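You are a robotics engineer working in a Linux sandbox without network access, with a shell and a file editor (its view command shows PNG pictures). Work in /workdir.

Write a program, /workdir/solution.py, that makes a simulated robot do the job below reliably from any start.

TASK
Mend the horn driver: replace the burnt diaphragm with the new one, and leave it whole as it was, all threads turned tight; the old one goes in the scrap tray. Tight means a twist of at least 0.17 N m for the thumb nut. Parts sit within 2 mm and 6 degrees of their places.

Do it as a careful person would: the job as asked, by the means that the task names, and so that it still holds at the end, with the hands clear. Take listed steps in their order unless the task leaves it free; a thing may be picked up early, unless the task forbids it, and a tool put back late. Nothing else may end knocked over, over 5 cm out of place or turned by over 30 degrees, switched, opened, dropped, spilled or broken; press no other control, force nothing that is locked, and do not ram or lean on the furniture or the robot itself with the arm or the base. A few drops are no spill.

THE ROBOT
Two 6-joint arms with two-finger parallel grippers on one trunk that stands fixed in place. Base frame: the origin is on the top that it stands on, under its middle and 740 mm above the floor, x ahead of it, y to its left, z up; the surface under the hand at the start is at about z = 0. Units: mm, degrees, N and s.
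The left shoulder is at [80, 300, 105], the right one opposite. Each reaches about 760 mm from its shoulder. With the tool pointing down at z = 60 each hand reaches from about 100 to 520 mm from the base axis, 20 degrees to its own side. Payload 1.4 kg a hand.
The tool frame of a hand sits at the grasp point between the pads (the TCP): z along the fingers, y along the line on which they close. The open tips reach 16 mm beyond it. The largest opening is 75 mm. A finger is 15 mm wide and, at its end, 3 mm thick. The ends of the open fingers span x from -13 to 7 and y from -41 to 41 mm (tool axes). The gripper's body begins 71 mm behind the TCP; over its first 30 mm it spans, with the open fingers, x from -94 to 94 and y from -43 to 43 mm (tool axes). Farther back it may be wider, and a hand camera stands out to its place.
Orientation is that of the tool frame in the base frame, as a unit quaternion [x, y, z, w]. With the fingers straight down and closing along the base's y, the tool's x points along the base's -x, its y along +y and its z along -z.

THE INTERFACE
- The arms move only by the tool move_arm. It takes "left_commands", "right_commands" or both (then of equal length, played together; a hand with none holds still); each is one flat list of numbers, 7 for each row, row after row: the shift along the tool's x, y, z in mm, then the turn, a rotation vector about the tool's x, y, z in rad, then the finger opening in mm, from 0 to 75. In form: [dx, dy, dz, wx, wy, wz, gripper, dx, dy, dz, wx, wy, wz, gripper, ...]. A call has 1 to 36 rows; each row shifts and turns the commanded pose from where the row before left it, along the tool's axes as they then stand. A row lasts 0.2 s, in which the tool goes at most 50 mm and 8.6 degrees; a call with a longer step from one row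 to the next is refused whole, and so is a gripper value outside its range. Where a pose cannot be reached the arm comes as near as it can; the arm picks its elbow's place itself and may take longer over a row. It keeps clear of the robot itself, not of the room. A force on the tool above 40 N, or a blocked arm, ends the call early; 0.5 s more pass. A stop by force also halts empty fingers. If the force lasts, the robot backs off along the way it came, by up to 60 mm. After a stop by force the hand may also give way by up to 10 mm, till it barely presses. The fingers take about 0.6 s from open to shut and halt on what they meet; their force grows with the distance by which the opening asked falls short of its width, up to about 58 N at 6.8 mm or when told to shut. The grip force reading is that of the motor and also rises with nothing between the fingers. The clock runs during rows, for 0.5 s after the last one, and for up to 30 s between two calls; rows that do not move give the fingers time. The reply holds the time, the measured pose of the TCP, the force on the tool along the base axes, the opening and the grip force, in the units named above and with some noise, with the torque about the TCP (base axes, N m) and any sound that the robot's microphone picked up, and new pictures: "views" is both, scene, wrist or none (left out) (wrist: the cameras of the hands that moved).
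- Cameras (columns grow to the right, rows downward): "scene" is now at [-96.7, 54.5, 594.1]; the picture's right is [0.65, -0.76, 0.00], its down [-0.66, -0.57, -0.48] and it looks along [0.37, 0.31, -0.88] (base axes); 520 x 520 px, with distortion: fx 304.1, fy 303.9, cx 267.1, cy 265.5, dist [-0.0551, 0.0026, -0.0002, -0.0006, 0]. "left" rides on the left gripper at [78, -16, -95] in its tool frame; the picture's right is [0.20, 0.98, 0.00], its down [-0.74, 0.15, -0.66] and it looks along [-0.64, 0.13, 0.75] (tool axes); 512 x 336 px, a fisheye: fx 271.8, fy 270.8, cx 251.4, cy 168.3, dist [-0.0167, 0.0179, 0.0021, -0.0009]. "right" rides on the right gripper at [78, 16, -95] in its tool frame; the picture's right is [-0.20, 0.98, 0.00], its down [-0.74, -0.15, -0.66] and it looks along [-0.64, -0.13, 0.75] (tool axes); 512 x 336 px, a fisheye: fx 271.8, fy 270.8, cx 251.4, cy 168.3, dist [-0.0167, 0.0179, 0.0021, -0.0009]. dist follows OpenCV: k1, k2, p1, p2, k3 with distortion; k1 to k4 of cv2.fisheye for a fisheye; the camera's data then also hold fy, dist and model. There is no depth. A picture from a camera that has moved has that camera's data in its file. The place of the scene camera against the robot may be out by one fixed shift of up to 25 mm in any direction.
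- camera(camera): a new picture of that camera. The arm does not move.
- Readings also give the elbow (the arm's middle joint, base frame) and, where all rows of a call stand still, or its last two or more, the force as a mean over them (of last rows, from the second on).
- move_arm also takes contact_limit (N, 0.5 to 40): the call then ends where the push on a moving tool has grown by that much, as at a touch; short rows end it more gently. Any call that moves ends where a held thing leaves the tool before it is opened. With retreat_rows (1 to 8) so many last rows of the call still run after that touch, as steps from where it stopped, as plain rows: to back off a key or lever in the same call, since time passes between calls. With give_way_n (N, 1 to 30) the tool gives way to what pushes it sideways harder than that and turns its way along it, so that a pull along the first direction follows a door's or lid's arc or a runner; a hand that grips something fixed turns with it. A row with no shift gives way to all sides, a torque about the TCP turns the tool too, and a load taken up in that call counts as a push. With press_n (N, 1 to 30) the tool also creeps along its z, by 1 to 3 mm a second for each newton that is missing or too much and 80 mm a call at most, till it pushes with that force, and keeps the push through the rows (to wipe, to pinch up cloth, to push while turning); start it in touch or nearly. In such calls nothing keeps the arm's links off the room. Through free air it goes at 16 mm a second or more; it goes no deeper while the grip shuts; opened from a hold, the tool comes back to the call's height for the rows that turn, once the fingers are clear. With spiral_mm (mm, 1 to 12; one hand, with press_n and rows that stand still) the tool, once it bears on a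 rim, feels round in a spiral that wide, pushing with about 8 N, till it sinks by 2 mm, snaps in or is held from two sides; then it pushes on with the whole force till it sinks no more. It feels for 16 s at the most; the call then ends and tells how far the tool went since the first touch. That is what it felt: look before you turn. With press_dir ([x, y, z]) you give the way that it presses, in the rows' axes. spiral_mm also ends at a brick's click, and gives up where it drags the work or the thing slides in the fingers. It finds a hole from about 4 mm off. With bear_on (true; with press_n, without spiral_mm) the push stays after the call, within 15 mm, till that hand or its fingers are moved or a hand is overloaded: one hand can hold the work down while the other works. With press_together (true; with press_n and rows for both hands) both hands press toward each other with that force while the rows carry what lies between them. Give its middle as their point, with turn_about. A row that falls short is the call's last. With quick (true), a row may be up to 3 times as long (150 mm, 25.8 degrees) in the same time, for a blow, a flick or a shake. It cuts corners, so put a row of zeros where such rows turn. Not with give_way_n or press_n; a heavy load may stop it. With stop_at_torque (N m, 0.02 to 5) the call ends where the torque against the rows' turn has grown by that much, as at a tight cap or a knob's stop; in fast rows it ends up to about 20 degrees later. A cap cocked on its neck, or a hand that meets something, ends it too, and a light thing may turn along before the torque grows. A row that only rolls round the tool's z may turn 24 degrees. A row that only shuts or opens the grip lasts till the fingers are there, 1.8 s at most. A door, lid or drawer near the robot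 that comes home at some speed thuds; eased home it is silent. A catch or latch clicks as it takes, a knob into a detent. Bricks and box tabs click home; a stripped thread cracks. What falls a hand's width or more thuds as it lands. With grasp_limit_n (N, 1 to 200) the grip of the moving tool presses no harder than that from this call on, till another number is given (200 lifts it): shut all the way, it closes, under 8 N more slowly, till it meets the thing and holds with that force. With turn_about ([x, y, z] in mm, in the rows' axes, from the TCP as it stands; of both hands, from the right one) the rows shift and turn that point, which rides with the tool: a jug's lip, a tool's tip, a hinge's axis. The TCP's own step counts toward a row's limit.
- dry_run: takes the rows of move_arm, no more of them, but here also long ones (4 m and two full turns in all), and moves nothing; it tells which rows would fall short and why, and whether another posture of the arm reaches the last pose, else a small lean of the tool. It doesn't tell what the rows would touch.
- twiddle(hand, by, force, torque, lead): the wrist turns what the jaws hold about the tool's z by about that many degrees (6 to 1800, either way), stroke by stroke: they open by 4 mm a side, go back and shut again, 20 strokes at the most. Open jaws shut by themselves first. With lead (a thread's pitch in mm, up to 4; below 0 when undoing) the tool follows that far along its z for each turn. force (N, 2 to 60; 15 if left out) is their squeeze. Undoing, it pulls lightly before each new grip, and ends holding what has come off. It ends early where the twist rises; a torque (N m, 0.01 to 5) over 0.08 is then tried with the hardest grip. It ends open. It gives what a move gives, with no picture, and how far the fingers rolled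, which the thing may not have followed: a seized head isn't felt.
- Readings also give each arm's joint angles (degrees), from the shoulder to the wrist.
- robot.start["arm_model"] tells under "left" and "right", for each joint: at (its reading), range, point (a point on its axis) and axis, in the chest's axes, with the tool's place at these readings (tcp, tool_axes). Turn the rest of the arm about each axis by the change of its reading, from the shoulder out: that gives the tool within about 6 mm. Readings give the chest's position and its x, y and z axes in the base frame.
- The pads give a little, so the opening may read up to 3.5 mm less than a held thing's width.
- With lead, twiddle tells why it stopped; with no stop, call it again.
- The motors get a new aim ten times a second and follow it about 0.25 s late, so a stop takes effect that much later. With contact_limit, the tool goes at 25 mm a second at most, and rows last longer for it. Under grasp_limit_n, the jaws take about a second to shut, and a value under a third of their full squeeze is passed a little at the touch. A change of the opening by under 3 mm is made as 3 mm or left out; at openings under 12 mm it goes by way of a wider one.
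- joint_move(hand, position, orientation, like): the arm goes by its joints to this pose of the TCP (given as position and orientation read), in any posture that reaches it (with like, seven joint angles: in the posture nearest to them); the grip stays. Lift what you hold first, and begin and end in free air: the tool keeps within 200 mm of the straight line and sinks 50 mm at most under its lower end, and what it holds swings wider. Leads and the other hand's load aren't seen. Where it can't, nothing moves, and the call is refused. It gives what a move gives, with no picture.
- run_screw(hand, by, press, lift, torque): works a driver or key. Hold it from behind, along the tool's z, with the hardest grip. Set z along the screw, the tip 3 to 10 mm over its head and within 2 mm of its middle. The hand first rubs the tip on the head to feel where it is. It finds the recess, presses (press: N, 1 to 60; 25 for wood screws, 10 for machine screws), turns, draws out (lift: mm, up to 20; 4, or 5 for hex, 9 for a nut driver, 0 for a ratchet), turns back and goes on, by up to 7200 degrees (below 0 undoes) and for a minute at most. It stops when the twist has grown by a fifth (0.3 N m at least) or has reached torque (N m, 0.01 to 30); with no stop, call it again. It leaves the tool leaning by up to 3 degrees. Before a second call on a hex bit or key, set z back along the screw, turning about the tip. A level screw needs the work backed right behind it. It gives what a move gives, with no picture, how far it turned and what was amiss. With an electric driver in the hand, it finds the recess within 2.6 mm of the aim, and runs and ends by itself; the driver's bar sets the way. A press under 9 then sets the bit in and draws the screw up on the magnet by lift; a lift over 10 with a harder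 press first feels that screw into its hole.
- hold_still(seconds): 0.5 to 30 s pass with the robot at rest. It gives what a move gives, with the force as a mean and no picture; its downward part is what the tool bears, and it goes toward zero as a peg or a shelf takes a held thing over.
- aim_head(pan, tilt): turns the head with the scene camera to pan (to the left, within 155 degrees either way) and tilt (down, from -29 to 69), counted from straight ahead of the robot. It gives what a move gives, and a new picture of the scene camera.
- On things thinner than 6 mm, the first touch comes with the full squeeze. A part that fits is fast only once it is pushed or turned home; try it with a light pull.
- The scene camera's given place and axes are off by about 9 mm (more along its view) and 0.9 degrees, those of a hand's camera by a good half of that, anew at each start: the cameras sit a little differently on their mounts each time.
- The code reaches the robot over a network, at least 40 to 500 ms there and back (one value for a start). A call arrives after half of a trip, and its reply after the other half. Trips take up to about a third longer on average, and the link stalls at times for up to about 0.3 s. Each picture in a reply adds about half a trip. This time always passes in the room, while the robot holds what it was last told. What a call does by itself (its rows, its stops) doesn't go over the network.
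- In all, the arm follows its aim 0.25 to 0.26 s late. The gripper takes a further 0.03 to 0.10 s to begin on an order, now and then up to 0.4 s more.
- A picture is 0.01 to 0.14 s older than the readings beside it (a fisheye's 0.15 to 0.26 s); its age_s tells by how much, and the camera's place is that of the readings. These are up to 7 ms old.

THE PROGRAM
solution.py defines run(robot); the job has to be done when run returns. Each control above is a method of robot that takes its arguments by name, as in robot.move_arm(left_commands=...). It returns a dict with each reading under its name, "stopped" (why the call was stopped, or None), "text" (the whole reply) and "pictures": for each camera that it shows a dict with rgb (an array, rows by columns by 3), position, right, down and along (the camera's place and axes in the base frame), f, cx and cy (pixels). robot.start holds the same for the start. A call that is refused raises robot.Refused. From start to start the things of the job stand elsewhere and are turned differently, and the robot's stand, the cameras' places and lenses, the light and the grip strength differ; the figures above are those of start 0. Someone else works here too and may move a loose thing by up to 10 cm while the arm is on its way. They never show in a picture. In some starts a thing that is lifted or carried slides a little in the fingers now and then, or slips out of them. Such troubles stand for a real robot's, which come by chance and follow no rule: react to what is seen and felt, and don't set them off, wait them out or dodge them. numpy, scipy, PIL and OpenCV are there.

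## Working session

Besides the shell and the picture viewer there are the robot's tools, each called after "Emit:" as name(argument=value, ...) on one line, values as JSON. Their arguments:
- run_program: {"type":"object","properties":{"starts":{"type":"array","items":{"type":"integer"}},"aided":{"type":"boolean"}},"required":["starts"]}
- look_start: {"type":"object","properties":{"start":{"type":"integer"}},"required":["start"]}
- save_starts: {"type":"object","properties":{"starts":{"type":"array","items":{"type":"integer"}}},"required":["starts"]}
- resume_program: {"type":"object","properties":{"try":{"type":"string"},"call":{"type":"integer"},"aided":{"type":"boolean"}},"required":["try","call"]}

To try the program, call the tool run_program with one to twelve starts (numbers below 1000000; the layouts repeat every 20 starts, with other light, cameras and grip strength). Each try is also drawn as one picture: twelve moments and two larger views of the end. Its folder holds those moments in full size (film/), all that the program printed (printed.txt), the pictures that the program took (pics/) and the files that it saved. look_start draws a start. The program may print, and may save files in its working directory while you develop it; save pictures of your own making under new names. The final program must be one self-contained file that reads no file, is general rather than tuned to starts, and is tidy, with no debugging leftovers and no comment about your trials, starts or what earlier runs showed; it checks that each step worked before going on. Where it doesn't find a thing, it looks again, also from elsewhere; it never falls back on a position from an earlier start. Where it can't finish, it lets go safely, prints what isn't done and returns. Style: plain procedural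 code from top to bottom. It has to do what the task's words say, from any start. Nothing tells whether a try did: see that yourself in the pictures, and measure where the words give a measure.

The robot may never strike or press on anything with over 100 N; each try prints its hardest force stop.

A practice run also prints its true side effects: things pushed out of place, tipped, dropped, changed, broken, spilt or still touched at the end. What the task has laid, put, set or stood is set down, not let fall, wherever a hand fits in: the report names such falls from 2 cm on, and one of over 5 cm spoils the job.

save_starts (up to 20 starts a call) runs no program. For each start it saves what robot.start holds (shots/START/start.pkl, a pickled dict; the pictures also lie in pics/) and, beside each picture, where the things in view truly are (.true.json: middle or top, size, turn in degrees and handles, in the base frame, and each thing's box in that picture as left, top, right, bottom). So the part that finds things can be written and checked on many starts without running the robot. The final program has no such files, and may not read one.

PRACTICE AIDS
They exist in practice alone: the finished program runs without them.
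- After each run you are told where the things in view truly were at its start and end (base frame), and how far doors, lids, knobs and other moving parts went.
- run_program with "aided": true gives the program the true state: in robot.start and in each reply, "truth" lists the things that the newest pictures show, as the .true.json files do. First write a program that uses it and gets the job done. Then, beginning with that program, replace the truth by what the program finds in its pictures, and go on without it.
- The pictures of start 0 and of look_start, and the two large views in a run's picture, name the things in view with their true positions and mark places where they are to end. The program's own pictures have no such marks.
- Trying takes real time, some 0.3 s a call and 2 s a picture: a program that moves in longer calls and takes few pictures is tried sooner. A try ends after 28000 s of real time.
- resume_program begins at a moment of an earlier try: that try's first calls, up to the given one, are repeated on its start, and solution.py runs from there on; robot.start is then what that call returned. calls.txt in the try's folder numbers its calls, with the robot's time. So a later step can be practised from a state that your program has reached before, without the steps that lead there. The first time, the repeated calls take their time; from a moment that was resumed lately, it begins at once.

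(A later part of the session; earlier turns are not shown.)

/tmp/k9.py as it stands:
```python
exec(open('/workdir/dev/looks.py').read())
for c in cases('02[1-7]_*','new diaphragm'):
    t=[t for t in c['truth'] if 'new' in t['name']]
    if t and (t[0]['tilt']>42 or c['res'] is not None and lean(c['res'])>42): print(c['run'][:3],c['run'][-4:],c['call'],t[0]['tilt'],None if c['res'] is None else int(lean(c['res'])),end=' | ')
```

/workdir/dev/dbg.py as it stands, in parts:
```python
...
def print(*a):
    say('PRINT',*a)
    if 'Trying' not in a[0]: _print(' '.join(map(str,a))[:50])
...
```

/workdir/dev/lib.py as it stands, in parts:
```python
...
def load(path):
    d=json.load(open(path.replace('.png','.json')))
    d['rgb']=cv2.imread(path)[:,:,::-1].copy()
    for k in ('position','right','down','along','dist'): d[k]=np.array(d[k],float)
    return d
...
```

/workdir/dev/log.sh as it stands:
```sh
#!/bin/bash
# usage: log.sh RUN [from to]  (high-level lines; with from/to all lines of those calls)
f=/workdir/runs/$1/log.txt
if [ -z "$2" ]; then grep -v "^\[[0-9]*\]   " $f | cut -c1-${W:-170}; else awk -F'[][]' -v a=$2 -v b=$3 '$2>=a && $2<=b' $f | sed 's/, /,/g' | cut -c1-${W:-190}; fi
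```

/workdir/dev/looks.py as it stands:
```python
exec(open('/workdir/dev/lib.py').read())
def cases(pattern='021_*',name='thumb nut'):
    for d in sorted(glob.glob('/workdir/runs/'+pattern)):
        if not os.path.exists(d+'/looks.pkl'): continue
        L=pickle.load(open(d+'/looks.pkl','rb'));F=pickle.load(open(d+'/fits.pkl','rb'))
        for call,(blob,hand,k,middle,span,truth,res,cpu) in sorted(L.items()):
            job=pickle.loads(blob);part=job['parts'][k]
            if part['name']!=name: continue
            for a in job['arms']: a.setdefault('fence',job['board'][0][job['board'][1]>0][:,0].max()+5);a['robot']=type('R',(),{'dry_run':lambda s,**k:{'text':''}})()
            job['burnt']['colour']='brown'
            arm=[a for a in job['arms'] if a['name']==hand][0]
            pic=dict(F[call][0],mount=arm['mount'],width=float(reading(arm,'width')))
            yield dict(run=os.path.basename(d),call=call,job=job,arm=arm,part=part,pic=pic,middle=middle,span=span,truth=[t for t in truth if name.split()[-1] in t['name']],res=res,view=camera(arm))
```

```bash
cd /workdir && cat src/f_handle.py; RAW=1 python3 dev/show.py 026_start1046 34,37,71,390 2 - 2
```

```text
# ---------------------------------------------------------------- picking up and putting down

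def finger_points(opening):
    return np.array([(x, side * (opening / 2 + y), z)
                     for z, back, thick in ((15, -7, 3), (0, -18, 5), (-15, -30, 8), (-30, -43, 13), (-42, -56, 20),
                                            (-48, -90, 20))
                     for x in np.linspace(back, 8, 5) for y in (0, thick) for side in (1, -1)])


def clearances(things, hands, points, ground):
    """For each pose of the hand, how near these of its points come to what stands higher than ground."""
    hands, nearest = np.array(hands), np.full(len(hands), 99.0)
    points = points @ hands[:, :3, :3].transpose(0, 2, 1) + hands[:, None, :3, 3]
    for shape, pose in things:
        local = apply(inv(pose), points)
        for x, y, r, _, high, _ in shape:
            if pose[2, 3] + high > ground + 4:
                away = np.maximum(np.hypot(local[..., 0] - x, local[..., 1] - y) - r, local[..., 2] - high)
                nearest = np.minimum(nearest, away.min(1))
    return nearest


def freest(job, arm, part, ground, hands, needed, costs=0.0):
    """The numbers of those poses that the hand can take with the room needed, the freest first."""
    things = obstacles(job, part)
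    body = clearances(things, hands, BODY, ground)
    room = np.minimum(clearances(things, hands, finger_points(part['opening']), ground), body)
    view = clearances(things, hands, np.linspace([12, 0, 5], arm['mount'][:3, 3], 12), ground)
    twists = np.abs([twist(arm, hand) for hand in hands])
    costs = costs + 8 * np.maximum(12 - np.minimum(room, np.maximum(view, 4)), 0) + 30 * np.maximum(2 - room, 0)
    for k in np.argsort(costs + 0.3 * twists):
        forward = max(apply(hands[k], WRIST)[0], apply(hands[k], BODY)[:, 0].max() - 70)
        fits = room[k] > needed and body[k] > 2 and twists[k] < 100 and forward < arm['fence']
        if fits and reaches(arm, hands[k]) and clear_of_body(arm, hands[k]):
            yield k


def gripping(part, pose, axis, angle, tilt):
    """The pose of the tool round a part: turned by angle from one of its axes, and leaning by tilt."""
    axes = turn([0, 0, bearing(pose[:3, axis]) + angle]) @ turn([0, tilt, 0]) @ DOWN
    lengthwise = axes[:, 1] @ pose[:3, 2] * (part['hold'] / 2 - part['middle'])
    hand = frame(middle_of(part, pose), axes) @ frame([0, lengthwise, part['middle'] - part['hold']])
    return raised(hand, max(0, lowest(part, pose) + 19 - hand[2, 3]))


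def best_grip(job, arm, part, pose):
    """How to grip a part: across its axis and as nearly from its top as there is room for, else with
    its top towards the camera. A nut that lies on its side can also be taken by its ends."""
    axis, leaning = 2 if 30 < lean(pose) < 150 else 0, lean(pose) * (5 < lean(pose) < TILT)
    start = (bearing(pose[:3, 2]) - bearing(pose[:3, axis])) * (lean(pose) > 5)
    grips, hands, costs = [], [], []
    for angle in start + np.arange(0, 360, 15):
        for tilt in (0,) if part['fitted'] else {0, leaning, -leaning, 20, -20, BACK_TILT, -TILT}:
            hand = gripping(part, pose, axis, angle, tilt)
            hold = inv(hand) @ pose
            skew = math.degrees(math.asin(min(abs(hold[1, 2]), 1)))
            seated = job['driver'] @ part['seat'] @ inv(hold)
            stays = not part['symmetry'] or pitch(hold) > 8 or abs(twist(arm, seated)) < 95
            if stays and (skew < 12 or skew > 80 and is_nut(part)):
                grips.append((axis, angle, tilt))
                hands.append(hand)
                costs.append(70 * sum(pitch(hold) > limit for limit in (8, 56, 146)) + 0.3 * abs(tilt) + min(skew, 15)
                             + 30 * (1 - hold[0, 2]) * (56 < pitch(hold) < 120))
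    return next((grips[k] for k in freest(job, arm, part, lowest(part, pose), hands, -10, np.array(costs))), None)


def grip_turns(job, arm, part, pose):
    """Whether a fallen part at pose would be gripped so that it can be turned towards the upright."""
    grip = best_grip(job, arm, part, pose)
    return grip and pitch(inv(gripping(part, pose, *grip)) @ pose) < lean(pose) - 30


def best_release(job, arm, spot, tilt=TILT):
    """The pose of the tool, leaning by tilt at most, that puts the held part on spot as nearly upright
    as it can. A part that stays on its side or head is laid so that the next grip can turn it, which is
    most often with its top towards the robot."""
    part, hold = arm['held'], arm['hold']
    rest = next((angle for angle in part['rests'] if pitch(hold) - tilt < angle + 16), 0)
    pose = righted(part, frame(axes=DOWN) @ hold, np.clip(pitch(hold) - rest, -tilt, tilt))
    start = bearing(spot[:3, 0]) - bearing(pose[:3, 0])
    poses = [resting(part, spot[:3, 3], turn([0, 0, start + angle]) @ pose[:3, :3])
             for angle in range(0, 360, part['symmetry'] or 15)]
    hands = [pose @ inv(hold) for pose in poses]
    outward = np.array(poses)[:, :2, 2] @ (spot[:2, 3] - arm['base']) / norm(spot[:2, 3] - arm['base'])
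    for k in freest(job, arm, part, spot[2, 3], hands, 4 if pitch(hold) > 10 and tilt else 0, 80 * outward * bool(rest)):
        if not rest or not tilt or rest < lean(part['pose']) - 45:
            return hands[k]
        if all(grip_turns(job, arm, part, resting(part, spot[:3, 3], turn([0, 0, error]) @ poses[k][:3, :3]))
               for error in (-12, 12)):
            return hands[k]
    return None


def take_hold(arm, part, pose):
    set_grip(arm, 0, part['force'])
    if abs(reading(arm, 'width') - 2 * part['radius'] + 0.5) > 3.5 or reading(arm, 'finger_force') < 3:
        raise Mishap('the fingers missed the %s' % part['name'])
    hold = inv(tool(arm)) @ pose
    if is_nut(part) and (reading(arm, 'width') > 24.2) != (abs(hold[1, 2]) > 0.7):
        raise Mishap('the thumb nut sits askew in the fingers')
    hold[1, 3] = -hold[1, 2] * part['hold'] / 2
    arm.update(held=part, hold=hold)
    part.update(pose=pose, fitted=False)


def way_in(job, part, goal):
    """The level shift across the fingers with which the hand has most room to come down beside a part."""
    shifts = [frame(np.cross(goal[:3, 1], [0, 0, by])) for by in (0, 6, -6, 12, -12, 18, -18)]
    room = clearances(obstacles(job, part), [shift @ goal for shift in shifts], finger_points(part['opening']),
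                      lowest(part, pose_of(job, part)))
    return shifts[0 if part['fitted'] else np.argmax(np.minimum(room, 8))]


def grasp(job, arm, part):
    """Take a part from its seat or from where it lies, and lift it. The wrist passes the fence only
    as far as it must."""
    grips = (best_grip(job, dict(arm, fence=arm['fence'] + past), part, pose_of(job, part)) for past in (0, 25, 50))
    grip = next(filter(None, grips), None)
    if not grip:
        raise Mishap('the hand cannot reach the %s' % part['name'])

    def goal():
        return gripping(part, pose_of(job, part), *grip)

    def ease_to(pose, tries):
        move(arm, pose, 1.5, tries, contact_limit=TOUCH)
        if gap(tool(arm), pose)[0] > 8:
            raise Mishap('the hand does not get down to the %s' % part['name'])

    arm['grip'], aside = part['opening'], way_in(job, part, goal())
    go_over(job, arm, station(arm, goal()), yaw_of(goal()))
    for height, within in ((45, 6), (24, 3), (0, 0)):
        if not height:
            ease_to(aside @ goal(), 5)
        elif goal()[2, 3] + height < tool(arm)[2, 3]:
            move(arm, aside @ raised(goal(), height), within)
        if part['fitted']:
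            see_driver(job)
        elif not see_part(job, arm, part) and height:
            raise Mishap('the %s is not where it was' % part['name'])
    ease_to(goal(), 4)
    take_hold(arm, part, pose_of(job, part))
    see_held(arm, picture(arm))
    rise(arm)


def free_spots(job, part, near, arms):
    """Poses on the bare board with room for the part and in reach of these arms, those close to near first."""
    grid, bare = job['board']
    free = bare.copy()
    kept = [(other['shape'], other['spot']) for other in job['parts'] if 'spot' in other and other is not part]
    for shape, pose in obstacles(job, part) + kept:
        for x, y, r, _, _, _ in shape:
            free[np.linalg.norm(grid - apply(pose, [x, y, 0])[:2], axis=2) < r + 4] = 0
    room = 3 * cv2.distanceTransform(free, cv2.DIST_L2, 5)
    away = np.array([np.linalg.norm(grid - arm['base'], axis=2) for arm in arms])
    height = np.min([np.interp(radii, RADII, arm['ceilings'], 0, 0) for radii, arm in zip(away, arms)], 0)
    cost = np.linalg.norm(grid - near[:2], axis=2) + TRAVEL_Z - height + 3 * np.maximum(180 - away.min(0), 0)
    options = []
    for angle in range(0, part['symmetry'] or 1, 30):
        spare = room - part['radius'] - 24
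        for x, y, r, _, _, _ in part['shape']:
            u, v = np.round(apply(about_z(angle), [x, y, 0])[:2] / 3).astype(int)
            spare = np.minimum(spare, np.roll(room, (-v, -u), (0, 1)) - r - 12)
        merit = 8 * np.minimum(spare, 0) - cost - 1e4 * ((height < 85) | (spare < -14))
        options += [(value, angle, cell) for cell, value in peaks(merit, 8, 30) if value > -1e4]
    return [frame([*grid[cell], BOARD_Z]) @ about_z(angle) for _, angle, cell in sorted(options, reverse=True)]


def let_go(arm):
    part, pose = arm['held'], tool(arm) @ arm['hold']
    part['pose'] = righted(part, pose, min((lean(pose) - angle for angle in part['rests']), key=abs))
    play(arm, [[0, 0, -2.5, 0, 0, 0]])
    arm['held'] = None
    set_grip(arm, part['opening'] - 4)


def put_down(job, arm, goal, anyhow=False):
    """Let the held part go with the tool at goal. Where it doesn't meet the ground there, lift it again,
    unless it is to be let go anyhow, at any touch."""
    pose = goal @ arm['hold']
    move(arm, raised(goal, 14), 3)
    see_held(arm, picture(arm))
    turned = gap(goal, pose @ inv(arm['hold']))[1]
    if turned < 8:
        goal = pose @ inv(arm['hold'])
    level = 25 if anyhow else 5 if arm is job['arm'] and pitch(arm['hold']) < 20 else 12
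    landed = False
    if turned < 20 or anyhow:
        move(arm, raised(goal, 8 if level < 10 else 12), 2.5, 3)
        landed = abs(lower(arm, goal, 2, level + 1)) < level
    if landed:
        let_go(arm)
    else:
        rise(arm)
    return landed


def set_aside(job, arm, arms=None):
    """Put the held part down on a free place of the board."""
    part, misses = arm['held'], 0
    spots = free_spots(job, part, (tool(arm) if arms is None else job['driver'])[:3, 3], arms or [arm])
    part.pop('spot', None)
    for tilt, spot in itertools.product((TILT, 0), spots):
        goal = best_release(job, arm, spot, tilt) if misses < 4 else None
        if goal is None:
            continue
        go_over(job, arm, station(arm, goal), yaw_of(goal))
        if lean(goal) < 170:
            move(arm, raised(goal, 50), 8, 2)
        if put_down(job, arm, goal, misses > 1):
            if not see_part(job, arm, part):
                raise Mishap('the %s is not where it was put' % part['name'])
            rise(arm)
            return
        misses += 1
        grid, bare = job['board']
        bare[np.linalg.norm(grid - spot[:2, 3], axis=2) < 10] = 0
    raise Mishap('no place was found for the %s' % part['name'])


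def within_reach(job, part):
    """Find a loose part; where only the other hand reaches it, that hand passes it on over the board."""
    for _ in range(3):
        arm = locate(job, part)
        if arm is job['arm']:
            return
        grasp(job, arm, part)
        set_aside(job, arm, job['arms'])
    raise Mishap('the %s stays out of reach' % part['name'])


def pick_up(job, part, askew=10):
    """Take a part from its top, askew by so many degrees at most. One that has fallen over is first
    stood up, a quarter turn at a time."""
    arm = job['arm']
    for _ in range(7):
        if arm['held'] is part:
            if pitch(arm['hold']) <= askew:
                return
            set_aside(job, arm)
        if not part['fitted']:
            within_reach(job, part)
        grasp(job, arm, part)
    raise Mishap('the %s could not be stood up' % part['name'])


def lay_in_tray(job):
    arm, misses = job['arm'], 0
    for _ in range(6):
        if job['tray'] is None:
            find_tray(job)
        place = job['tray'][:3, 3]
        go_over(job, arm, place)
        for height in (75, 40, 0):
            job['tray'] = tray_in(picture(arm), camera(arm), place, 180)
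            if job['tray'] is None or norm(job['tray'][:3, 3] - place) > 30:
                break
            if height:
                place = job['tray'][:3, 3]
                goal = best_release(job, arm, raised(job['tray'], TRAY['floor']), 0)
                if goal is None:
                    raise Mishap('the hand cannot reach the scrap tray')
                move(arm, raised(goal, min(height, ceiling(arm, place) - 45)), 3)
            elif put_down(job, arm, goal, misses > 0):
                rise(arm)
                return
            else:
                misses += 1
    raise Mishap('the burnt diaphragm could not be laid in the tray')


def slide_in(job, part, goal):
    """Slide the held part towards its seat, bearing lightly on the rim, until it sinks in.
    A nut keeps its lean meanwhile."""
    arm, sunk, nut = job['arm'], False, is_nut(part)
    asked, rim = tool(arm)[:2, 3], reading(arm, 'position')[2]
    for shift in np.repeat(SHIFTS, 4, 0):
        here = tool(arm)
        way = difference(here @ arm['hold'], goal() @ arm['hold'])[:2] + shift
        step = np.r_[way * np.clip(2 * norm(way), 1, 3) / max(norm(way), 0.4),
                     np.clip(reading(arm, 'wrist_force')[2] - 5, -2, 1)]
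        see_driver(job, rows=rows_along(arm, [frame(here[:3, 3] + step, (here if nut else goal())[:3, :3])]))
        asked = asked + step[:2]
        sunk = (tool(arm)[2, 3] - goal()[2, 3] < part['lead'] - min(3, part['lead'] / 2)
                or nut and reading(arm, 'position')[2] < rim - 1.4)
        if sunk or norm(asked - here[:2, 3]) > 35:
            break
    play(arm, rows_along(arm, [frame([*0.5 * (tool(arm)[:2, 3] - asked), 0]) @ tool(arm)]))
    return sunk


def bring_to_seat(job, part, wrist):
    """Bring the held part down into its seat; tells whether it got there. A nut is first set down
    beside its thread, since the height of that touch tells best how far it is from the camera."""
    arm, nut = job['arm'], is_nut(part)
    place = (job['driver'] @ part['seat'])[:3, 3]
    angle = heading(arm, place) + wrist - yaw_of(job['driver'] @ part['seat'] @ inv(arm['hold']))

    def goal():
        if pitch(arm['hold']) > 18:
            raise Mishap('the %s has turned in the fingers' % part['name'])
        return job['driver'] @ part['seat'] @ about_z(0 if part['symmetry'] else angle) @ inv(arm['hold'])

    aside = frame([0, 3 * nut, 0])
    go_over(job, arm, goal()[:3, 3], yaw_of(goal()))
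    see_driver(job)
    for height, within in ((14, 3), (7, 1.5)):
        move(arm, raised(goal(), part['lead'] + height) @ aside, within)
        see_driver(job)
    height = lower(arm, goal() @ aside, part['lead'], 5)
    if height < 3 and not nut:
        return True
    see_driver(job)
    error = tool(arm)[2, 3] - goal()[2, 3] - part['lead']
    if abs(error) > 5:
        return False
    sight = apply(arm['hold'], [0, 0, part['top']]) - arm['mount'][:3, 3]
    arm['hold'] = frame(sight / sight[2] * error * (not part['symmetry'])) @ arm['hold']
    return slide_in(job, part, goal) and (nut or lower(arm, goal(), part['lead'], 5) < 3)


def fit_part(job, part):
    """Put the diaphragm or the cap in its seat, and see that it sits there."""
    pick_up(job, part)
    if not any(bring_to_seat(job, part, 0) for _ in range(2)):
        raise Mishap('the %s does not go into its seat' % part['name'])
    let_go(job['arm'])
    part['fitted'] = True
    move(job['arm'], raised(tool(job['arm']), 20), 6)
    off = see_seated(job, part, [2, 2, 2, 3, 3, 3])
    if norm(apply(off, [0, 0, part['top']]) - [0, 0, part['top']]) > 4 or lean(off) > 5:
        part.update(pose=pose_of(job, part) @ off, fitted=False)
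        raise Mishap('the %s sits badly' % part['name'])
```

View /workdir/pics/a.png

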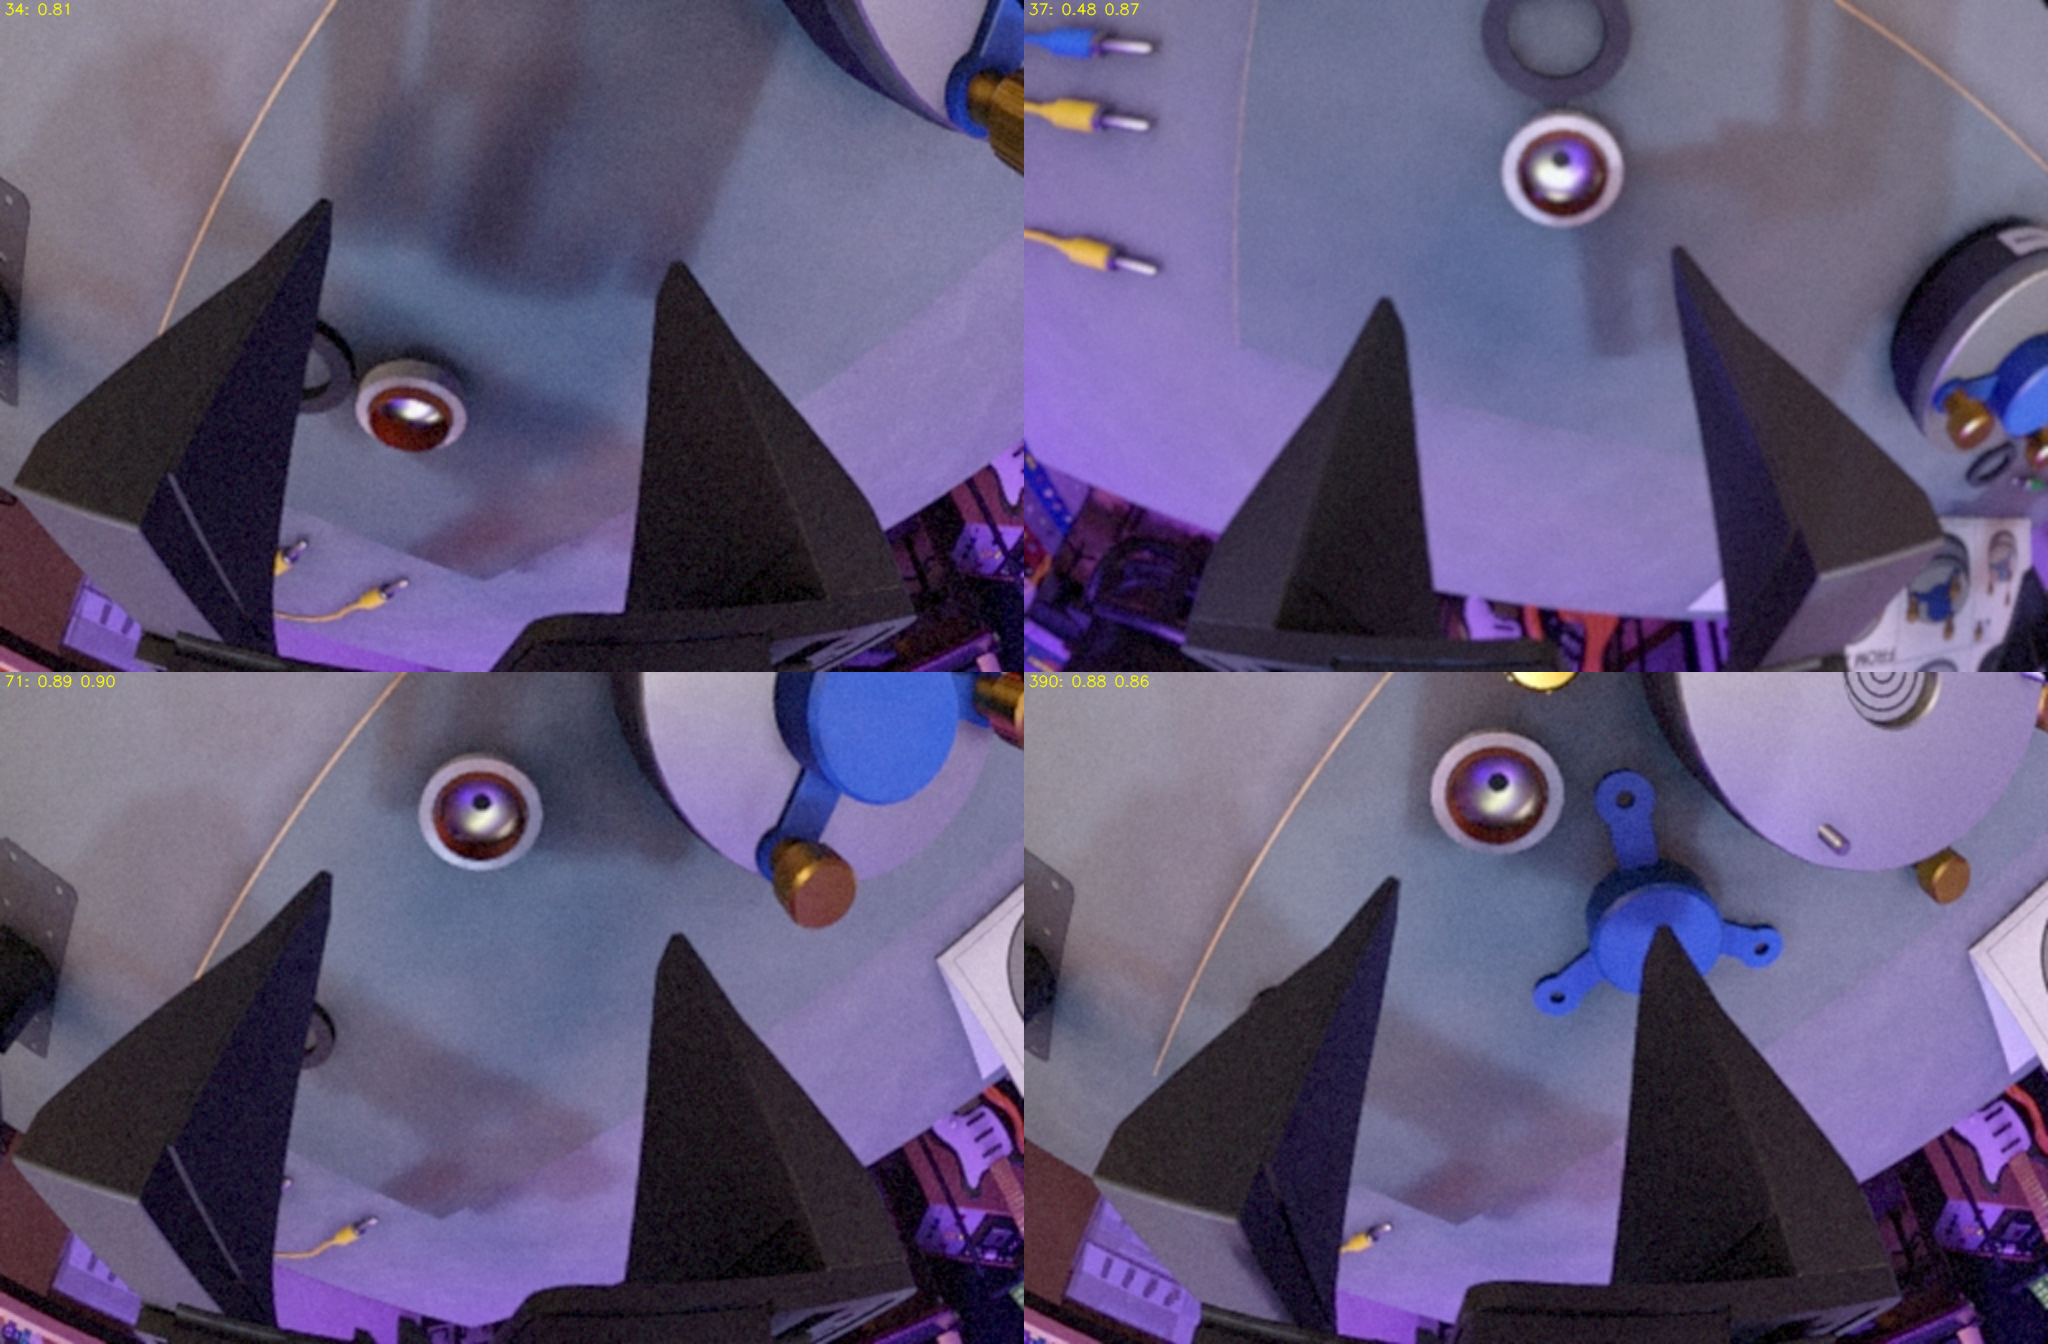

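```bash
cd /workdir && python3 - <<'E'
import json,glob
for s in range(20):
    seen={}
    for f in sorted(glob.glob(f'shots/{s}/**/*.true.json',recursive=True)):
        d=json.load(open(f))
        L=d if isinstance(d,list) else d.get('things',d)
        for t in L:
            if 'diaph' in t['name']: seen[t['name']]={k:v for k,v in t.items() if k not in('box','name')}
    print(s,seen)
E
python3 /tmp/k9.py; echo; ls runs | tr '\n' ' '
```

```text
0 {'new diaphragm': {'centre': [170.0, 98.0, 18.0], 'size': [45.0, 45.0, 22.0], 'yaw': 153.0, 'tilt': 38, 'foot_top_z': [-8.0, 45.0]}}
1 {'new diaphragm': {'centre': [193.0, -156.0, 27.0], 'size': [45.0, 45.0, 22.0], 'yaw': -21.0, 'tilt': 0, 'foot_top_z': [16.0, 38.0]}}
2 {'new diaphragm': {'centre': [290.0, -211.0, 27.0], 'size': [45.0, 45.0, 22.0], 'yaw': 120.0, 'tilt': 0, 'foot_top_z': [16.0, 38.0]}}
3 {'new diaphragm': {'centre': [288.0, -214.0, 27.0], 'size': [45.0, 45.0, 22.0], 'yaw': -30.0, 'tilt': 0, 'foot_top_z': [16.0, 38.0]}}
4 {'new diaphragm': {'centre': [287.0, 85.0, 27.0], 'size': [45.0, 45.0, 22.0], 'yaw': -7.0, 'tilt': 0, 'foot_top_z': [16.0, 38.0]}}
5 {'new diaphragm': {'centre': [202.0, 170.0, 27.0], 'size': [45.0, 45.0, 22.0], 'yaw': 171.0, 'tilt': 0, 'foot_top_z': [16.0, 38.0]}}
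6 {'new diaphragm': {'centre': [285.0, -211.0, 27.0], 'size': [45.0, 45.0, 22.0], 'yaw': 16.0, 'tilt': 0, 'foot_top_z': [16.0, 38.0]}}
7 {'new diaphragm': {'centre': [304.0, 76.0, 27.0], 'size': [45.0, 45.0, 22.0], 'yaw': 54.0, 'tilt': 0, 'foot_top_z': [16.0, 38.0]}}
8 {'new diaphragm': {'centre': [188.0, -216.0, 27.0], 'size': [45.0, 45.0, 22.0], 'yaw': 76.0, 'tilt': 0, 'foot_top_z': [16.0, 38.0]}}
9 {'new diaphragm': {'centre': [266.0, 102.0, 27.0], 'size': [45.0, 45.0, 22.0], 'yaw': -140.0, 'tilt': 0, 'foot_top_z': [16.0, 38.0]}}
10 {'new diaphragm': {'centre': [291.0, 97.0, 27.0], 'size': [45.0, 45.0, 22.0], 'yaw': -130.0, 'tilt': 0, 'foot_top_z': [16.0, 38.0]}}
11 {'new diaphragm': {'centre': [307.0, -202.0, 27.0], 'size': [45.0, 45.0, 22.0], 'yaw': 131.0, 'tilt': 0, 'foot_top_z': [16.0, 38.0]}}
12 {'new diaphragm': {'centre': [229.0, 191.0, 27.0], 'size': [45.0, 45.0, 22.0], 'yaw': -86.0, 'tilt': 0, 'foot_top_z': [16.0, 38.0]}}
13 {'new diaphragm': {'centre': [289.0, -183.0, 28.0], 'size': [45.0, 45.0, 22.0], 'yaw': 157.0, 'tilt': 4, 'foot_top_z': [15.0, 40.0]}}
14 {'new diaphragm': {'centre': [296.0, -203.0, 27.0], 'size': [45.0, 45.0, 22.0], 'yaw': 119.0, 'tilt': 0, 'foot_top_z': [16.0, 38.0]}}
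15 {'new diaphragm': {'centre': [291.0, -157.0, 27.0], 'size': [45.0, 45.0, 22.0], 'yaw': -99.0, 'tilt': 0, 'foot_top_z': [16.0, 38.0]}}
16 {'new diaphragm': {'centre': [192.0, 117.0, 27.0], 'size': [45.0, 45.0, 22.0], 'yaw': 95.0, 'tilt': 0, 'foot_top_z': [16.0, 38.0]}}
17 {'new diaphragm': {'centre': [318.0, 89.0, 27.0], 'size': [45.0, 45.0, 22.0], 'yaw': -85.0, 'tilt': 0, 'foot_top_z': [16.0, 38.0]}}
18 {'new diaphragm': {'centre': [234.0, 84.0, 27.0], 'size': [45.0, 45.0, 22.0], 'yaw': -177.0, 'tilt': 0, 'foot_top_z': [16.0, 38.0]}}
19 {'new diaphragm': {'centre': [200.0, 180.0, 27.0], 'size': [45.0, 45.0, 22.0], 'yaw': 24.0, 'tilt': 0, 'foot_top_z': [16.0, 38.0]}}
021 1002 35 180 1 | 021 1002 38 180 4 | 021 1002 71 180 1 | 023 1000 11 38 153 | 023 1002 38 180 1 | 023 1002 41 180 1 | 023 1002 90 180 1 | 023 1005 583 180 64 | 023 1005 585 180 59 | 023 1005 587 180 91 | 023 1005 591 180 0 | 024 1020 401 36 157 | 024 1020 433 90 88 | 024 1022 36 180 2 | 024 1022 39 180 4 | 024 1022 68 180 1 | 024 1022 293 180 1 | 024 1026 35 180 1 | 024 1026 38 180 1 | 024 1026 91 180 179 | 026 1046 34 180 2 | 026 1046 37 180 3 | 026 1046 71 180 1 | 026 1046 390 180 2 | 027 1060 310 36 157 | 027 1060 324 90 86 | 027 1060 326 90 87 | 
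002_start1 003_start1 004_start1 005_start0 005_start2 005_start4 005_start6 006_start4 007_start4 008_start4 009_start4 010_start4 011_start4 012_start4 013_start1 013_start4 014_start4 015_start0 015_start1 015_start2 015_start4 015_start7 016_start2 017_start2 018_start0 018_start12 018_start13 018_start3 018_start5 018_start6 018_start8 018_start9 019_start8 020_start21 020_start22 020_start23 020_start24 020_start26 020_start28 020_start31 020_start33 020_start34 020_start36 020_start37 020_start39 021_start1000 021_start1002 021_start1005 021_start1011 021_start23 021_start34 022_start40 022_start41 022_start42 022_start43 022_start44 022_start45 022_start46 022_start47 022_start48 022_start49 022_start50 022_start51 023_start1000 023_start1002 023_start1005 023_start1007 023_start1011 023_start48 023_start49 023_start50 024_start1020 024_start1021 024_start1022 024_start1023 024_start1024 024_start1025 024_start1026 024_start1027 024_start1028 024_start1029 025_start1030 025_start1031 025_start1032 025_start1033 025_start1034 025_start1035 025_start1036 025_start1037 025_start1038 025_start1039 025_start1044 025_start1046 026_start1031 026_start1035 026_start1046 026_start1050 026_start1051 026_start1052 026_start1053 026_start1054 026_start1055 026_start1056 026_start1057 026_start1058 027_start1031 027_start1057 027_start1060 027_start1061 027_start1062 027_start1063 027_start1064 027_start1065 027_start1066 027_start1067 027_start1068 027_start1069 
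```

```bash
cd /workdir && W=150 dev/log.sh 026_start1046 5 42 | head -70; cat dev/dbg.py
```

```text
[5]   . move l 1 [0.0,0.0,0.0] 0 g45 views=wrist t 7.8 [282.7,101.8,136.4] F [-1.7,2.0,-0.6] M [-0.05,-0.02,-0.02] w 45.1 0.1 j [80.0,0.2]  
[6]   . move l 2 [0.0,0.0,0.0] 0 g75 grasp=200 t 9.4 [282.6,101.9,136.5] F [-1.7,1.4,-1.5] M [-0.02,0.01,0.03] w 74.9 0.1 j [80.0,0.2]  
[7]   . move l 1 [0.0,0.0,0.0] 0 g75 views=wrist t 10.4 [282.6,101.8,136.5] F [-1.5,1.5,-1.4] M [-0.02,-0.01,0.01] w 74.9 0.1 j [80.0,0.2]  
[7] <calibrate -> None left True [62.25,-12.7,-86.54]
[8]   . move l 1 [0.0,0.0,0.0] 0 g75 views=wrist t 11.7 [282.7,101.8,136.5] F [-0.9,0.6,-0.5] M [-0.02,-0.02,0.04] w 74.9 0.0 j [80.0,0.2]  
[8]   fit n=29 q 0.85 d [-1.0,0.6,3.3] [-0.5,0.2,0.9]
[8] <tray_in [-83.9,16.1,589.5]/154 [283.0,104.17,0.0] -> [259.0,263.2,0.0]/0
[8] <tray_in [227.5,133.3,219.7]/138 [283.0,104.17,0.0] -> None
[8] <find_driver -> None
[9]   . came l 1 [0,0,0] 0 g0 camer=scene t None None F None M None w None None j [0,0]  taken
[10]   . move l 10 [-33.4,217.2,-3.7] -41 g75  t 16.3 [398.5,293.1,139.3] F [-4.8,-0.2,-2.7] M [0.01,-0.05,0.02] w 74.9 0.1 j [83.8,0.5]  
[11]   . move r 1 [-0.1,-0.1,-10.5] 0 g75  t 17.3 [398.0,-294.7,130.8] F [-2.4,-0.9,-1.5] M [0.0,-0.03,0.01] w 74.9 0.1 j [83.0,0.6]  
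[12]   . move r 6 [101.7,94.0,-3.9] -20 g75  t 19.3 [285.9,-215.3,136.9] F [2.7,1.4,1.4] M [0.03,0.04,-0.06] w 74.9 0.0 j [78.3,0.9]  
[13]   . move r 2 [0.0,0.0,0.0] 0 g45 grasp=200 t 20.8 [284.8,-215.0,137.0] F [0.4,0.1,-0.1] M [0.02,0.03,-0.02] w 45.1 0.0 j [78.3,0.8]  
[14]   . move r 1 [0.0,0.0,0.0] 0 g45 views=wrist t 21.8 [284.8,-215.0,137.0] F [1.4,0.5,-0.4] M [0.01,0.02,0.01] w 45.1 0.1 j [78.3,0.8]  
[15]   . move r 2 [0.0,0.0,0.0] 0 g75 grasp=200 t 23.4 [284.8,-215.2,137.0] F [1.4,0.2,0.0] M [0.03,0.0,-0.03] w 74.9 0.0 j [78.3,0.7]  
[16]   . move r 1 [0.0,0.0,0.0] 0 g75 views=wrist t 24.5 [284.8,-215.3,137.0] F [1.2,0.2,0.9] M [0.04,0.01,-0.02] w 74.9 0.0 j [78.3,0.7]  
[16] <calibrate -> None right True [73.43,13.86,-86.35]
[17]   . move r 1 [0.0,0.0,0.0] 0 g75 views=wrist t 25.7 [284.8,-215.3,137.0] F [0.5,-0.3,-0.2] M [0.0,0.03,-0.01] w 74.9 0.1 j [78.3,0.7]  
[17]   fit n=4 q 0.86 d [-0.8,-1.1,2.7] [1.6,-1.7,-0.0]
[17] <part_in right new diaphragm -> [287.2,-205.2,18.7]/2
[17] <locate new diaphragm -> right
[17] grasp right new diaphragm [287.2,-205.2,18.7]/2 grip [0,30.0,0]
[18]   . move r 2 [-5.7,8.3,2.0] -9 g60  t 27.4 [284.2,-207.6,136.7] F [-1.8,-1.5,-0.3] M [0.02,0.01,-0.02] w 60.2 0.1 j [77.9,-6.2]  
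[19]   . move r 2 [-3.2,0.6,49.0] 0 g60  t 28.7 [290.6,-203.0,91.7] F [-1.3,-1.1,0.5] M [-0.04,-0.01,0.03] w 60.2 0.1 j [67.4,-6.1]  
[20]   . move r 1 [4.5,-0.3,3.9] 0 g60  t 29.7 [287.4,-205.0,85.9] F [0.2,0.4,0.9] M [-0.02,0.01,-0.01] w 60.2 0.1 j [66.6,-6.4]  
[21]   . move r 1 [0.0,0.0,0.0] 0 g60 views=wrist t 30.8 [287.3,-205.1,85.9] F [-0.1,0.4,0.9] M [-0.01,-0.02,-0.01] w 60.2 0.0 j [66.6,-6.4]  
[21]   fit n=4 q 0.91 d [-2.1,-0.6,-0.2] [-0.3,0.2,-0.0]
[22]   . move r 1 [2.8,0.5,19.5] 0 g60  t 32.2 [285.5,-206.0,67.9] F [0.0,0.2,1.8] M [-0.01,-0.01,-0.06] w 60.2 0.0 j [62.3,-6.4]  
[23]   . move r 1 [0.0,0.0,0.0] 0 g60 views=wrist t 33.2 [285.3,-206.0,67.4] F [0.2,-0.2,0.2] M [0.0,0.04,0.0] w 60.2 0.0 j [62.4,-6.4]  
[23]   fit n=4 q 0.93 d [-0.6,-0.4,-0.3] [-0.1,-0.3,0.0]
[24]   . move r 2 [1.3,0.2,25.3] 0 g60 conta=9.0 t 35.5 [283.5,-206.4,42.4] F [0.3,-0.5,0.8] M [-0.05,0.05,0.03] w 60.2 0.1 j [56.3,-6.3]  
[25]   . move r 1 [0.0,0.0,0.0] 0 g60 views=wrist t 36.5 [282.6,-206.9,41.4] F [0.0,0.0,0.3] M [-0.02,0.0,-0.01] w 60.2 0.0 j [56.2,-6.3]  
[25]   fit n=4 q 0.92 d [-1.1,-0.7,-0.1] [-0.1,-0.5,-0.0]
[26]   . move r 2 [0.0,0.0,0.0] 0 g0 grasp=8 t 39.8 [282.2,-206.6,41.3] F [-0.1,0.5,1.9] M [-0.07,-0.02,-0.03] w 43.8 10.5 j [56.3,-6.2]  
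[26]   truth ['new diap 285,-210,27 t0 y16']
[26] <take_hold new diaphragm [283.5,-207.0,18.0]/2 -> None [-0.93,-0.07,23.33] pitch 2.53 tcp [282.2,-206.6,41.3]
[27]   . move r 1 [0.0,0.0,0.0] 0 g0 views=wrist t 40.8 [282.2,-206.6,41.3] F [-0.2,-0.4,1.6] M [0.0,-0.07,-0.05] w 43.8 10.0 j [56.3,-6.2]  
[27]   fit n=4 q 0.77 d [-0.2,-0.1,0.0] [-0.1,0.0,-0.0]
[28]   . move r 5 [0.0,-0.1,-93.7] 0 g0  t 42.9 [283.2,-207.6,124.7] F [0.7,-0.9,-1.7] M [-0.02,-0.06,-0.02] w 43.8 10.2 j [76.5,-6.4]  
[28]   truth ['horn dri 285,105,49 t0 y-90','new diap 285,-210,110 t1 y16']
[29]   . move r 1 [0.7,1.0,-10.3] 0 g0  t 43.9 [282.6,-207.6,135.2] F [0.8,1.3,-0.2] M [0.02,-0.03,0.0] w 43.8 10.3 j [77.8,-6.4]  
[29]   truth ['new diap 285,-210,120 t0 y16']
[29] <best_release right [238.0,-6.8,16.0]/0 -> [238.2,-6.9,39.4]/177
[30]   . move r 9 [-15.2,139.7,0.2] 28 g50  t 46.6 [252.9,-69.7,141.3] F [-1.5,-2.2,-1.0] M [0.05,-0.03,0.02] w 50.9 0.0 j [79.8,42.7] FORCED: the hel
[30] !! FORCED: the held thing left the tool heard: thud
[30]   truth ['new diap 295,-161,27 t179 y69']
[30] PRINT Trying again: the new diaphragm slipped out of the fingers
[31]   . move r 2 [0.0,0.0,0.0] 0 g64 grasp=200 t 48.1 [252.5,-68.9,141.3] F [-0.5,-1.7,-0.9] M [0.02,0.01,0.03] w 64.6 0.1 j [79.7,42.6]  
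[31]   truth ['new diap 295,-161,27 t180 y69']
[32]   . move r 12 [-144.5,-227.4,6.3] 1 g64  t 51.3 [397.3,-296.3,136.1] F [-3.1,0.1,-1.9] M [0.0,-0.01,-0.02] w 64.6 0.1 j [83.1,0.6]  
[33]   . move l 17 [-55.7,-360.2,50.2] 60 g75  t 55.8 [254.1,-59.2,96.4] F [-1.6,4.3,-1.2] M [-0.02,0.05,0.0] w 74.9 0.1 j [85.0,0.6]  
[34]   . move l 1 [0.0,0.0,0.0] 0 g75 views=wrist t 56.8 [254.0,-59.6,95.5] F [-1.8,1.6,-1.4] M [0.01,0.01,0.01] w 74.9 0.1 j [85.0,0.6]  
[34]   fit n=4 q 0.81 d [-3.2,4.0,4.6] [-2.1,-0.8,-0.0]
[34] <part_in left new diaphragm -> [290.5,-164.5,20.6]/2
[35]   . move l 16 [77.3,355.2,-46.5] -60 g75  t 61.3 [398.2,289.7,137.0] F [-2.2,0.6,-1.3] M [-0.03,-0.03,0.05] w 74.9 0.2 j [83.1,1.1]  
[36]   . move r 8 [75.6,149.8,0.9] -30 g64  t 63.7 [293.1,-166.5,137.2] F [1.4,0.6,1.4] M [-0.04,-0.01,0.01] w 64.6 0.1 j [79.6,-0.4]  
[37]   . move r 1 [0.0,0.0,0.0] 0 g64 views=wrist t 64.8 [292.8,-166.3,137.3] F [1.9,1.3,0.8] M [0.0,0.01,0.0] w 64.6 0.1 j [79.6,-0.4]  
[37]   fit n=29 q 0.48 d [-4.2,3.3,11.2] [1.9,-1.9,0.8]
[37]   fit n=4 q 0.87 d [-1.3,-0.7,3.8] [1.8,-2.9,0.0]
[37] <part_in right new diaphragm -> [295.6,-152.4,19.8]/3
[37] <locate new diaphragm -> right
[37] grasp right new diaphragm [295.6,-152.4,19.8]/3 grip [0,30.0,0]
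[38]   . move r 1 [-8.8,10.6,2.2] 0 g60  t 67.0 [291.4,-154.4,135.9] F [-0.8,-0.9,0.2] M [-0.01,-0.02,0.02] w 59.8 0.1 j [78.5,1.1]  
[39]   . move r 2 [-3.8,-0.5,47.1] 0 g60  t 68.3 [297.0,-149.9,92.2] F [0.8,0.4,1.1] M [-0.05,0.04,-0.02] w 59.8 0.1 j [68.1,2.1]  
[40]   . move r 1 [0.0,0.0,0.0] 0 g60 views=wrist t 69.3 [296.9,-150.0,92.1] F [-0.2,0.2,0.9] M [0.0,-0.01,-0.01] w 59.8 0.2 j [68.2,2.1]  
[40]   fit n=4 q 0.87 d [-1.1,-0.7,-0.8] [-0.0,-0.3,-0.0]
[41]   . move r 2 [4.5,-1.6,25.2] 0 g60  t 70.9 [293.8,-152.7,66.8] F [1.1,0.8,0.2] M [0.0,0.05,0.03] w 59.8 0.2 j [62.9,2.1]  
[42]   . move r 1 [0.0,0.0,0.0] 0 g60 views=wrist t 72.0 [293.6,-152.7,66.8] F [0.5,0.1,2.3] M [0.05,0.01,-0.01] w 59.8 0.1 j [63.0,2.2]  
[42]   fit n=4 q 0.84 d [-0.5,-1.3,-0.4] [0.2,-0.1,-0.0]

# ======== DEBUG APPENDIX ========
import os as _os, pickle as _pickle, time as _time, traceback as _tb, copy as _copy, zlib as _zlib
_LOG=open('log.txt','w'); _N=[0]; _PICS={}; _SEEN=set(); _T0=_time.time(); _JOB=[None]; _STATES={}; _TRUE={}
def say(*a):
    _LOG.write('[%d] '%_N[0]+' '.join(str(np.round(x,2).tolist()) if isinstance(x,(np.ndarray,float,np.floating)) else str(x) for x in a)+'\n'); _LOG.flush()
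_START=int((_os.getcwd().split('start')+['0'])[1] or 0) if 'start' in _os.getcwd() else 0
_RNG=np.random.default_rng(_START);_DROP={'armed':0,'left':0,'fresh':True};_LOOKS={}
def _blob(job):
    r=job['robot'];job['robot']=None
    for arm in job['arms']: arm['robot']=None;arm['reply']={k:v for k,v in arm['reply'].items() if k!='pictures'}
    b=_pickle.dumps(job);job['robot']=r
    for arm in job['arms']: arm['robot']=r
    return b
_travel=travel
def travel(arm,*a):
    if arm['held'] and _DROP['fresh'] and _START>=1000:
        _DROP['fresh']=False
        if _RNG.random()<DROPS.get(arm['held']['name'][:3],0): rise(arm);_DROP['armed']=float(reading(arm,'width'))
    try: _travel(arm,*a)
    finally: _DROP['armed']=0
_part_in=part_in
def part_in(job,arm,part,middle,span):
    t=_time.process_time();r=_part_in(job,arm,part,middle,span)
    _LOOKS[_N[0]]=(_blob(job),arm['name'],[p is part for p in job['parts']].index(True),middle,span,job['robot'].truth,r,_time.process_time()-t)
    return r
_PARTS={};_see_part=see_part
def see_part(job,arm,part):
    b=_blob(job)
    try: return _see_part(job,arm,part)
    finally: _PARTS[_N[0]]=(b,arm['name'],[p is part for p in job['parts']].index(True),job['robot'].truth)
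class _Rob:
    def __init__(s,r): s._r=r; s.start=r.start; s.Refused=r.Refused; s.truth={}
    def __getattr__(s,n):
        if n.startswith('__'): raise AttributeError(n)
        f=getattr(s._r,n)
        def g(*a,**k):
            cut=False
            if n=='move_arm' and _DROP['armed']:
                key=[q for q in k if 'commands' in q][0];c=np.array(k[key]).reshape(-1,7)
                if len(c)>=4:
                    at=int(_RNG.integers(0,len(c)-1));c=np.vstack([c,c[-1:]*[0,0,0,0,0,0,1],c[-1:]*[0,0,0,0,0,0,1]])[:at+4];c[at:,6]=min(75,_DROP['armed']+7)
                    k=dict(k);k[key]=c[:36].ravel().tolist();cut=True;_DROP['armed']=0;_DROP['left']-=1
            r=f(*a,**k)
            if cut: r=dict(r,stopped='FORCED: the held thing left the tool')
            if n=='dry_run': return r
            _N[0]+=1
            h='right' if 'right_commands' in k or k.get('hand')=='right' else 'left'
            o={a:b for a,b in k.items() if 'commands' not in a}
            extra=[l for l in r['text'].split('\n') if l and not l.startswith(('left_','right_','chest','head','time_s','left joints','right joints'))]
            c=np.array(k.get(h+'_commands',[0]*7)).reshape(-1,7)
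            say('  .',n[:4],h[0],len(c),np.round(c[:,:3].sum(0),1),int(np.degrees(c[:,5].sum())),'g%d'%c[-1,6],' '.join('%s=%s'%(a[:5],b) for a,b in o.items()),'t',r.get('time_s'),r.get(h+'_position'),'F',r.get(h+'_wrist_force'),'M',r.get(h+'_wrist_torque'),'w',r.get(h+'_width'),r.get(h+'_finger_force'),'j',(r.get(h+'_joint angles') or [0]*7)[4::2],r['stopped'] or '',' | '.join(extra)[:400])
            if any(w in ' '.join(extra).lower() for w in ('sound','thud','crack','heard')) or (r['stopped'] and 'torque' not in r['stopped']): say('!!',r['stopped'],' | '.join(extra)[:300])
            if c[-1,6]==0 and n=='move_arm' and r[h+'_finger_force']<3 and r[h+'_width']>15: say('!! DIP',r[h+'_width'],r[h+'_finger_force'],'t',r['time_s'])
            for p in r.get('pictures',{}).values():
                p['call']=_N[0];_PICS.setdefault(_N[0],[p,[]])
            if r.get('truth'):
                s.truth=r['truth']
                now={'%s %d,%d,%d t%s y%d'%(t['name'][:8],*t['centre'],t.get('tilt'),t.get('yaw')) for t in r['truth'] if any(w in t['name'] for w in ('nut','cap','diaph','magnet')) or t['name']=='scrap tray'}
                if now-_SEEN: say('  truth',sorted(now-_SEEN))
                _SEEN.clear(); _SEEN.update(now)
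            return r
        return g
_fit=fit
def fit(pic,shape,guess,slack,search=0,covers=(),pivot=(0,0,0),spin=0):
    pose,q=_fit(pic,shape,guess,slack,search,covers,pivot,spin)
    e=_PICS.setdefault(pic.get('call',0),[None,[]]);e[0]={k:v for k,v in pic.items() if k not in('tone','edges')};e[1].append((shape,guess,pose,q,list(covers),slack,search,pivot,spin))
    d=inv(guess)@pose
    say('  fit n=%d'%len(shape),'q',q,'d',np.round(apply(d,pivot)-pivot,1),np.round(turn_of(d[:3,:3]),1))
    return pose,q
def _brief(x):
    if isinstance(x,dict): return x.get('name','') if 'name' in x else ''
    if isinstance(x,np.ndarray) and x.shape==(4,4): return '%s/%s'%(np.round(x[:3,3],1).tolist(),int(lean(x)))
    if isinstance(x,(np.ndarray,float,np.floating)): return np.round(x,2).tolist()
    if isinstance(x,(list,tuple)): return [_brief(v) for v in x][:16]
    return getattr(x,'__name__',x)
def _trace(name,after=None):
    f=globals().get(name)
    if not f: return
    def g(*a,**k):
        if name=='attempt':
            _STATES[_N[0]]=(_blob(a[0]),len(_STATES)+_SKIP[1]);_DROP['fresh']=True
            say('==== STEP',a[1].__name__,a[2]['name'])
        try: r=f(*a,**k)
        except Mishap as m: say('<'+name,'MISHAP',m); raise
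        say('<'+name,*[b for b in map(_brief,a[1:3]) if b not in('',)],'->',_brief(r),*(after(*a) if after else []))
        return r
    globals()[name]=g
_SKIP=[0,0]
for _n in ('attempt','find_driver','locate','part_in','free_spot','put_down','bring_to_seat','tighten','twist_felt','comes_off','tray_in','see_seated','lower','best_release','slide_in'): _trace(_n)
_trace('calibrate',lambda arm:[arm['name'],arm['calibrated'],arm['mount'][:3,3]])
_trace('measure_height',lambda job,nut:[nut['seat'][2,3]])
_trace('take_hold',lambda arm,*a:[arm['hold'][:3,3],'pitch',pitch(arm['hold']),'tcp',tool(arm)[:3,3]])
_trace('let_go',lambda arm:[arm['hold'][:3,3],'tcp',tool(arm)[:3,3]])
_grasp=grasp
def grasp(job,arm,part):
    if not part['fitted']: say('grasp',arm['name'],part['name'],_brief(part['pose']),'grip',_brief(best_grip(job,arm,part,part['pose'])))
    _grasp(job,arm,part)
_held=see_held
def see_held(arm,pic):
    h=arm['hold'];r=_held(arm,pic)
    if r and (gap(h,arm['hold'])[0]>.6 or gap(h,arm['hold'])[1]>1.5): say('hold',_brief(arm['hold']))
    return r
_sd=see_driver
def see_driver(job,*a,**k):
    r=_sd(job,*a,**k);arm=job['arm']
    if arm['held']:
        rel=inv(job['driver']@arm['held']['seat'])@tool(arm)@arm['hold'];say('  rel',np.round(rel[:3,3],1),'Fz',reading(arm,'wrist_force')[2],'tilt %.1f'%lean(rel),'yaw %.1f'%turn_of(rel[:3,:3])[2])
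    return r
_print=print
def print(*a):
    say('PRINT',*a)
    if 'Trying' not in a[0]: _print(' '.join(map(str,a))[:50])
_run=run
def run(robot):
    try:
        rob=_Rob(robot)
        if RESUME:
            global new_job,attempt
            blob,k=_pickle.load(open('/workdir/runs/%s/states.pkl'%RESUME[0],'rb'))[RESUME[1]];job=_pickle.loads(blob);job['robot']=rob;_N[0]=RESUME[1];_SKIP[:]=k,k
            for arm in job['arms']: arm['robot']=rob
            new_job=lambda r:job;_att=attempt
            def attempt(*a):
                if _SKIP[0]: _SKIP[0]-=1;return True
                return _att(*a)
            if 'experiment' in globals(): return experiment(job)
        _run(rob)
    except Exception: _print(_tb.format_exc()[-900:]); say(_tb.format_exc())
    finally:
        say('real time',_time.time()-_T0);_pickle.dump(_STATES,open('states.pkl','wb'));_pickle.dump(_LOOKS,open('looks.pkl','wb'));_pickle.dump(_PARTS,open('parts.pkl','wb'))
        for e in _PICS.values():
            e[0]={k:v for k,v in e[0].items() if k not in('tone','edges')}
        _pickle.dump(_PICS,open('fits.pkl','wb'))
DROPS={'thu':.4,'bac':.3,'bur':.3,'new':.3}
```

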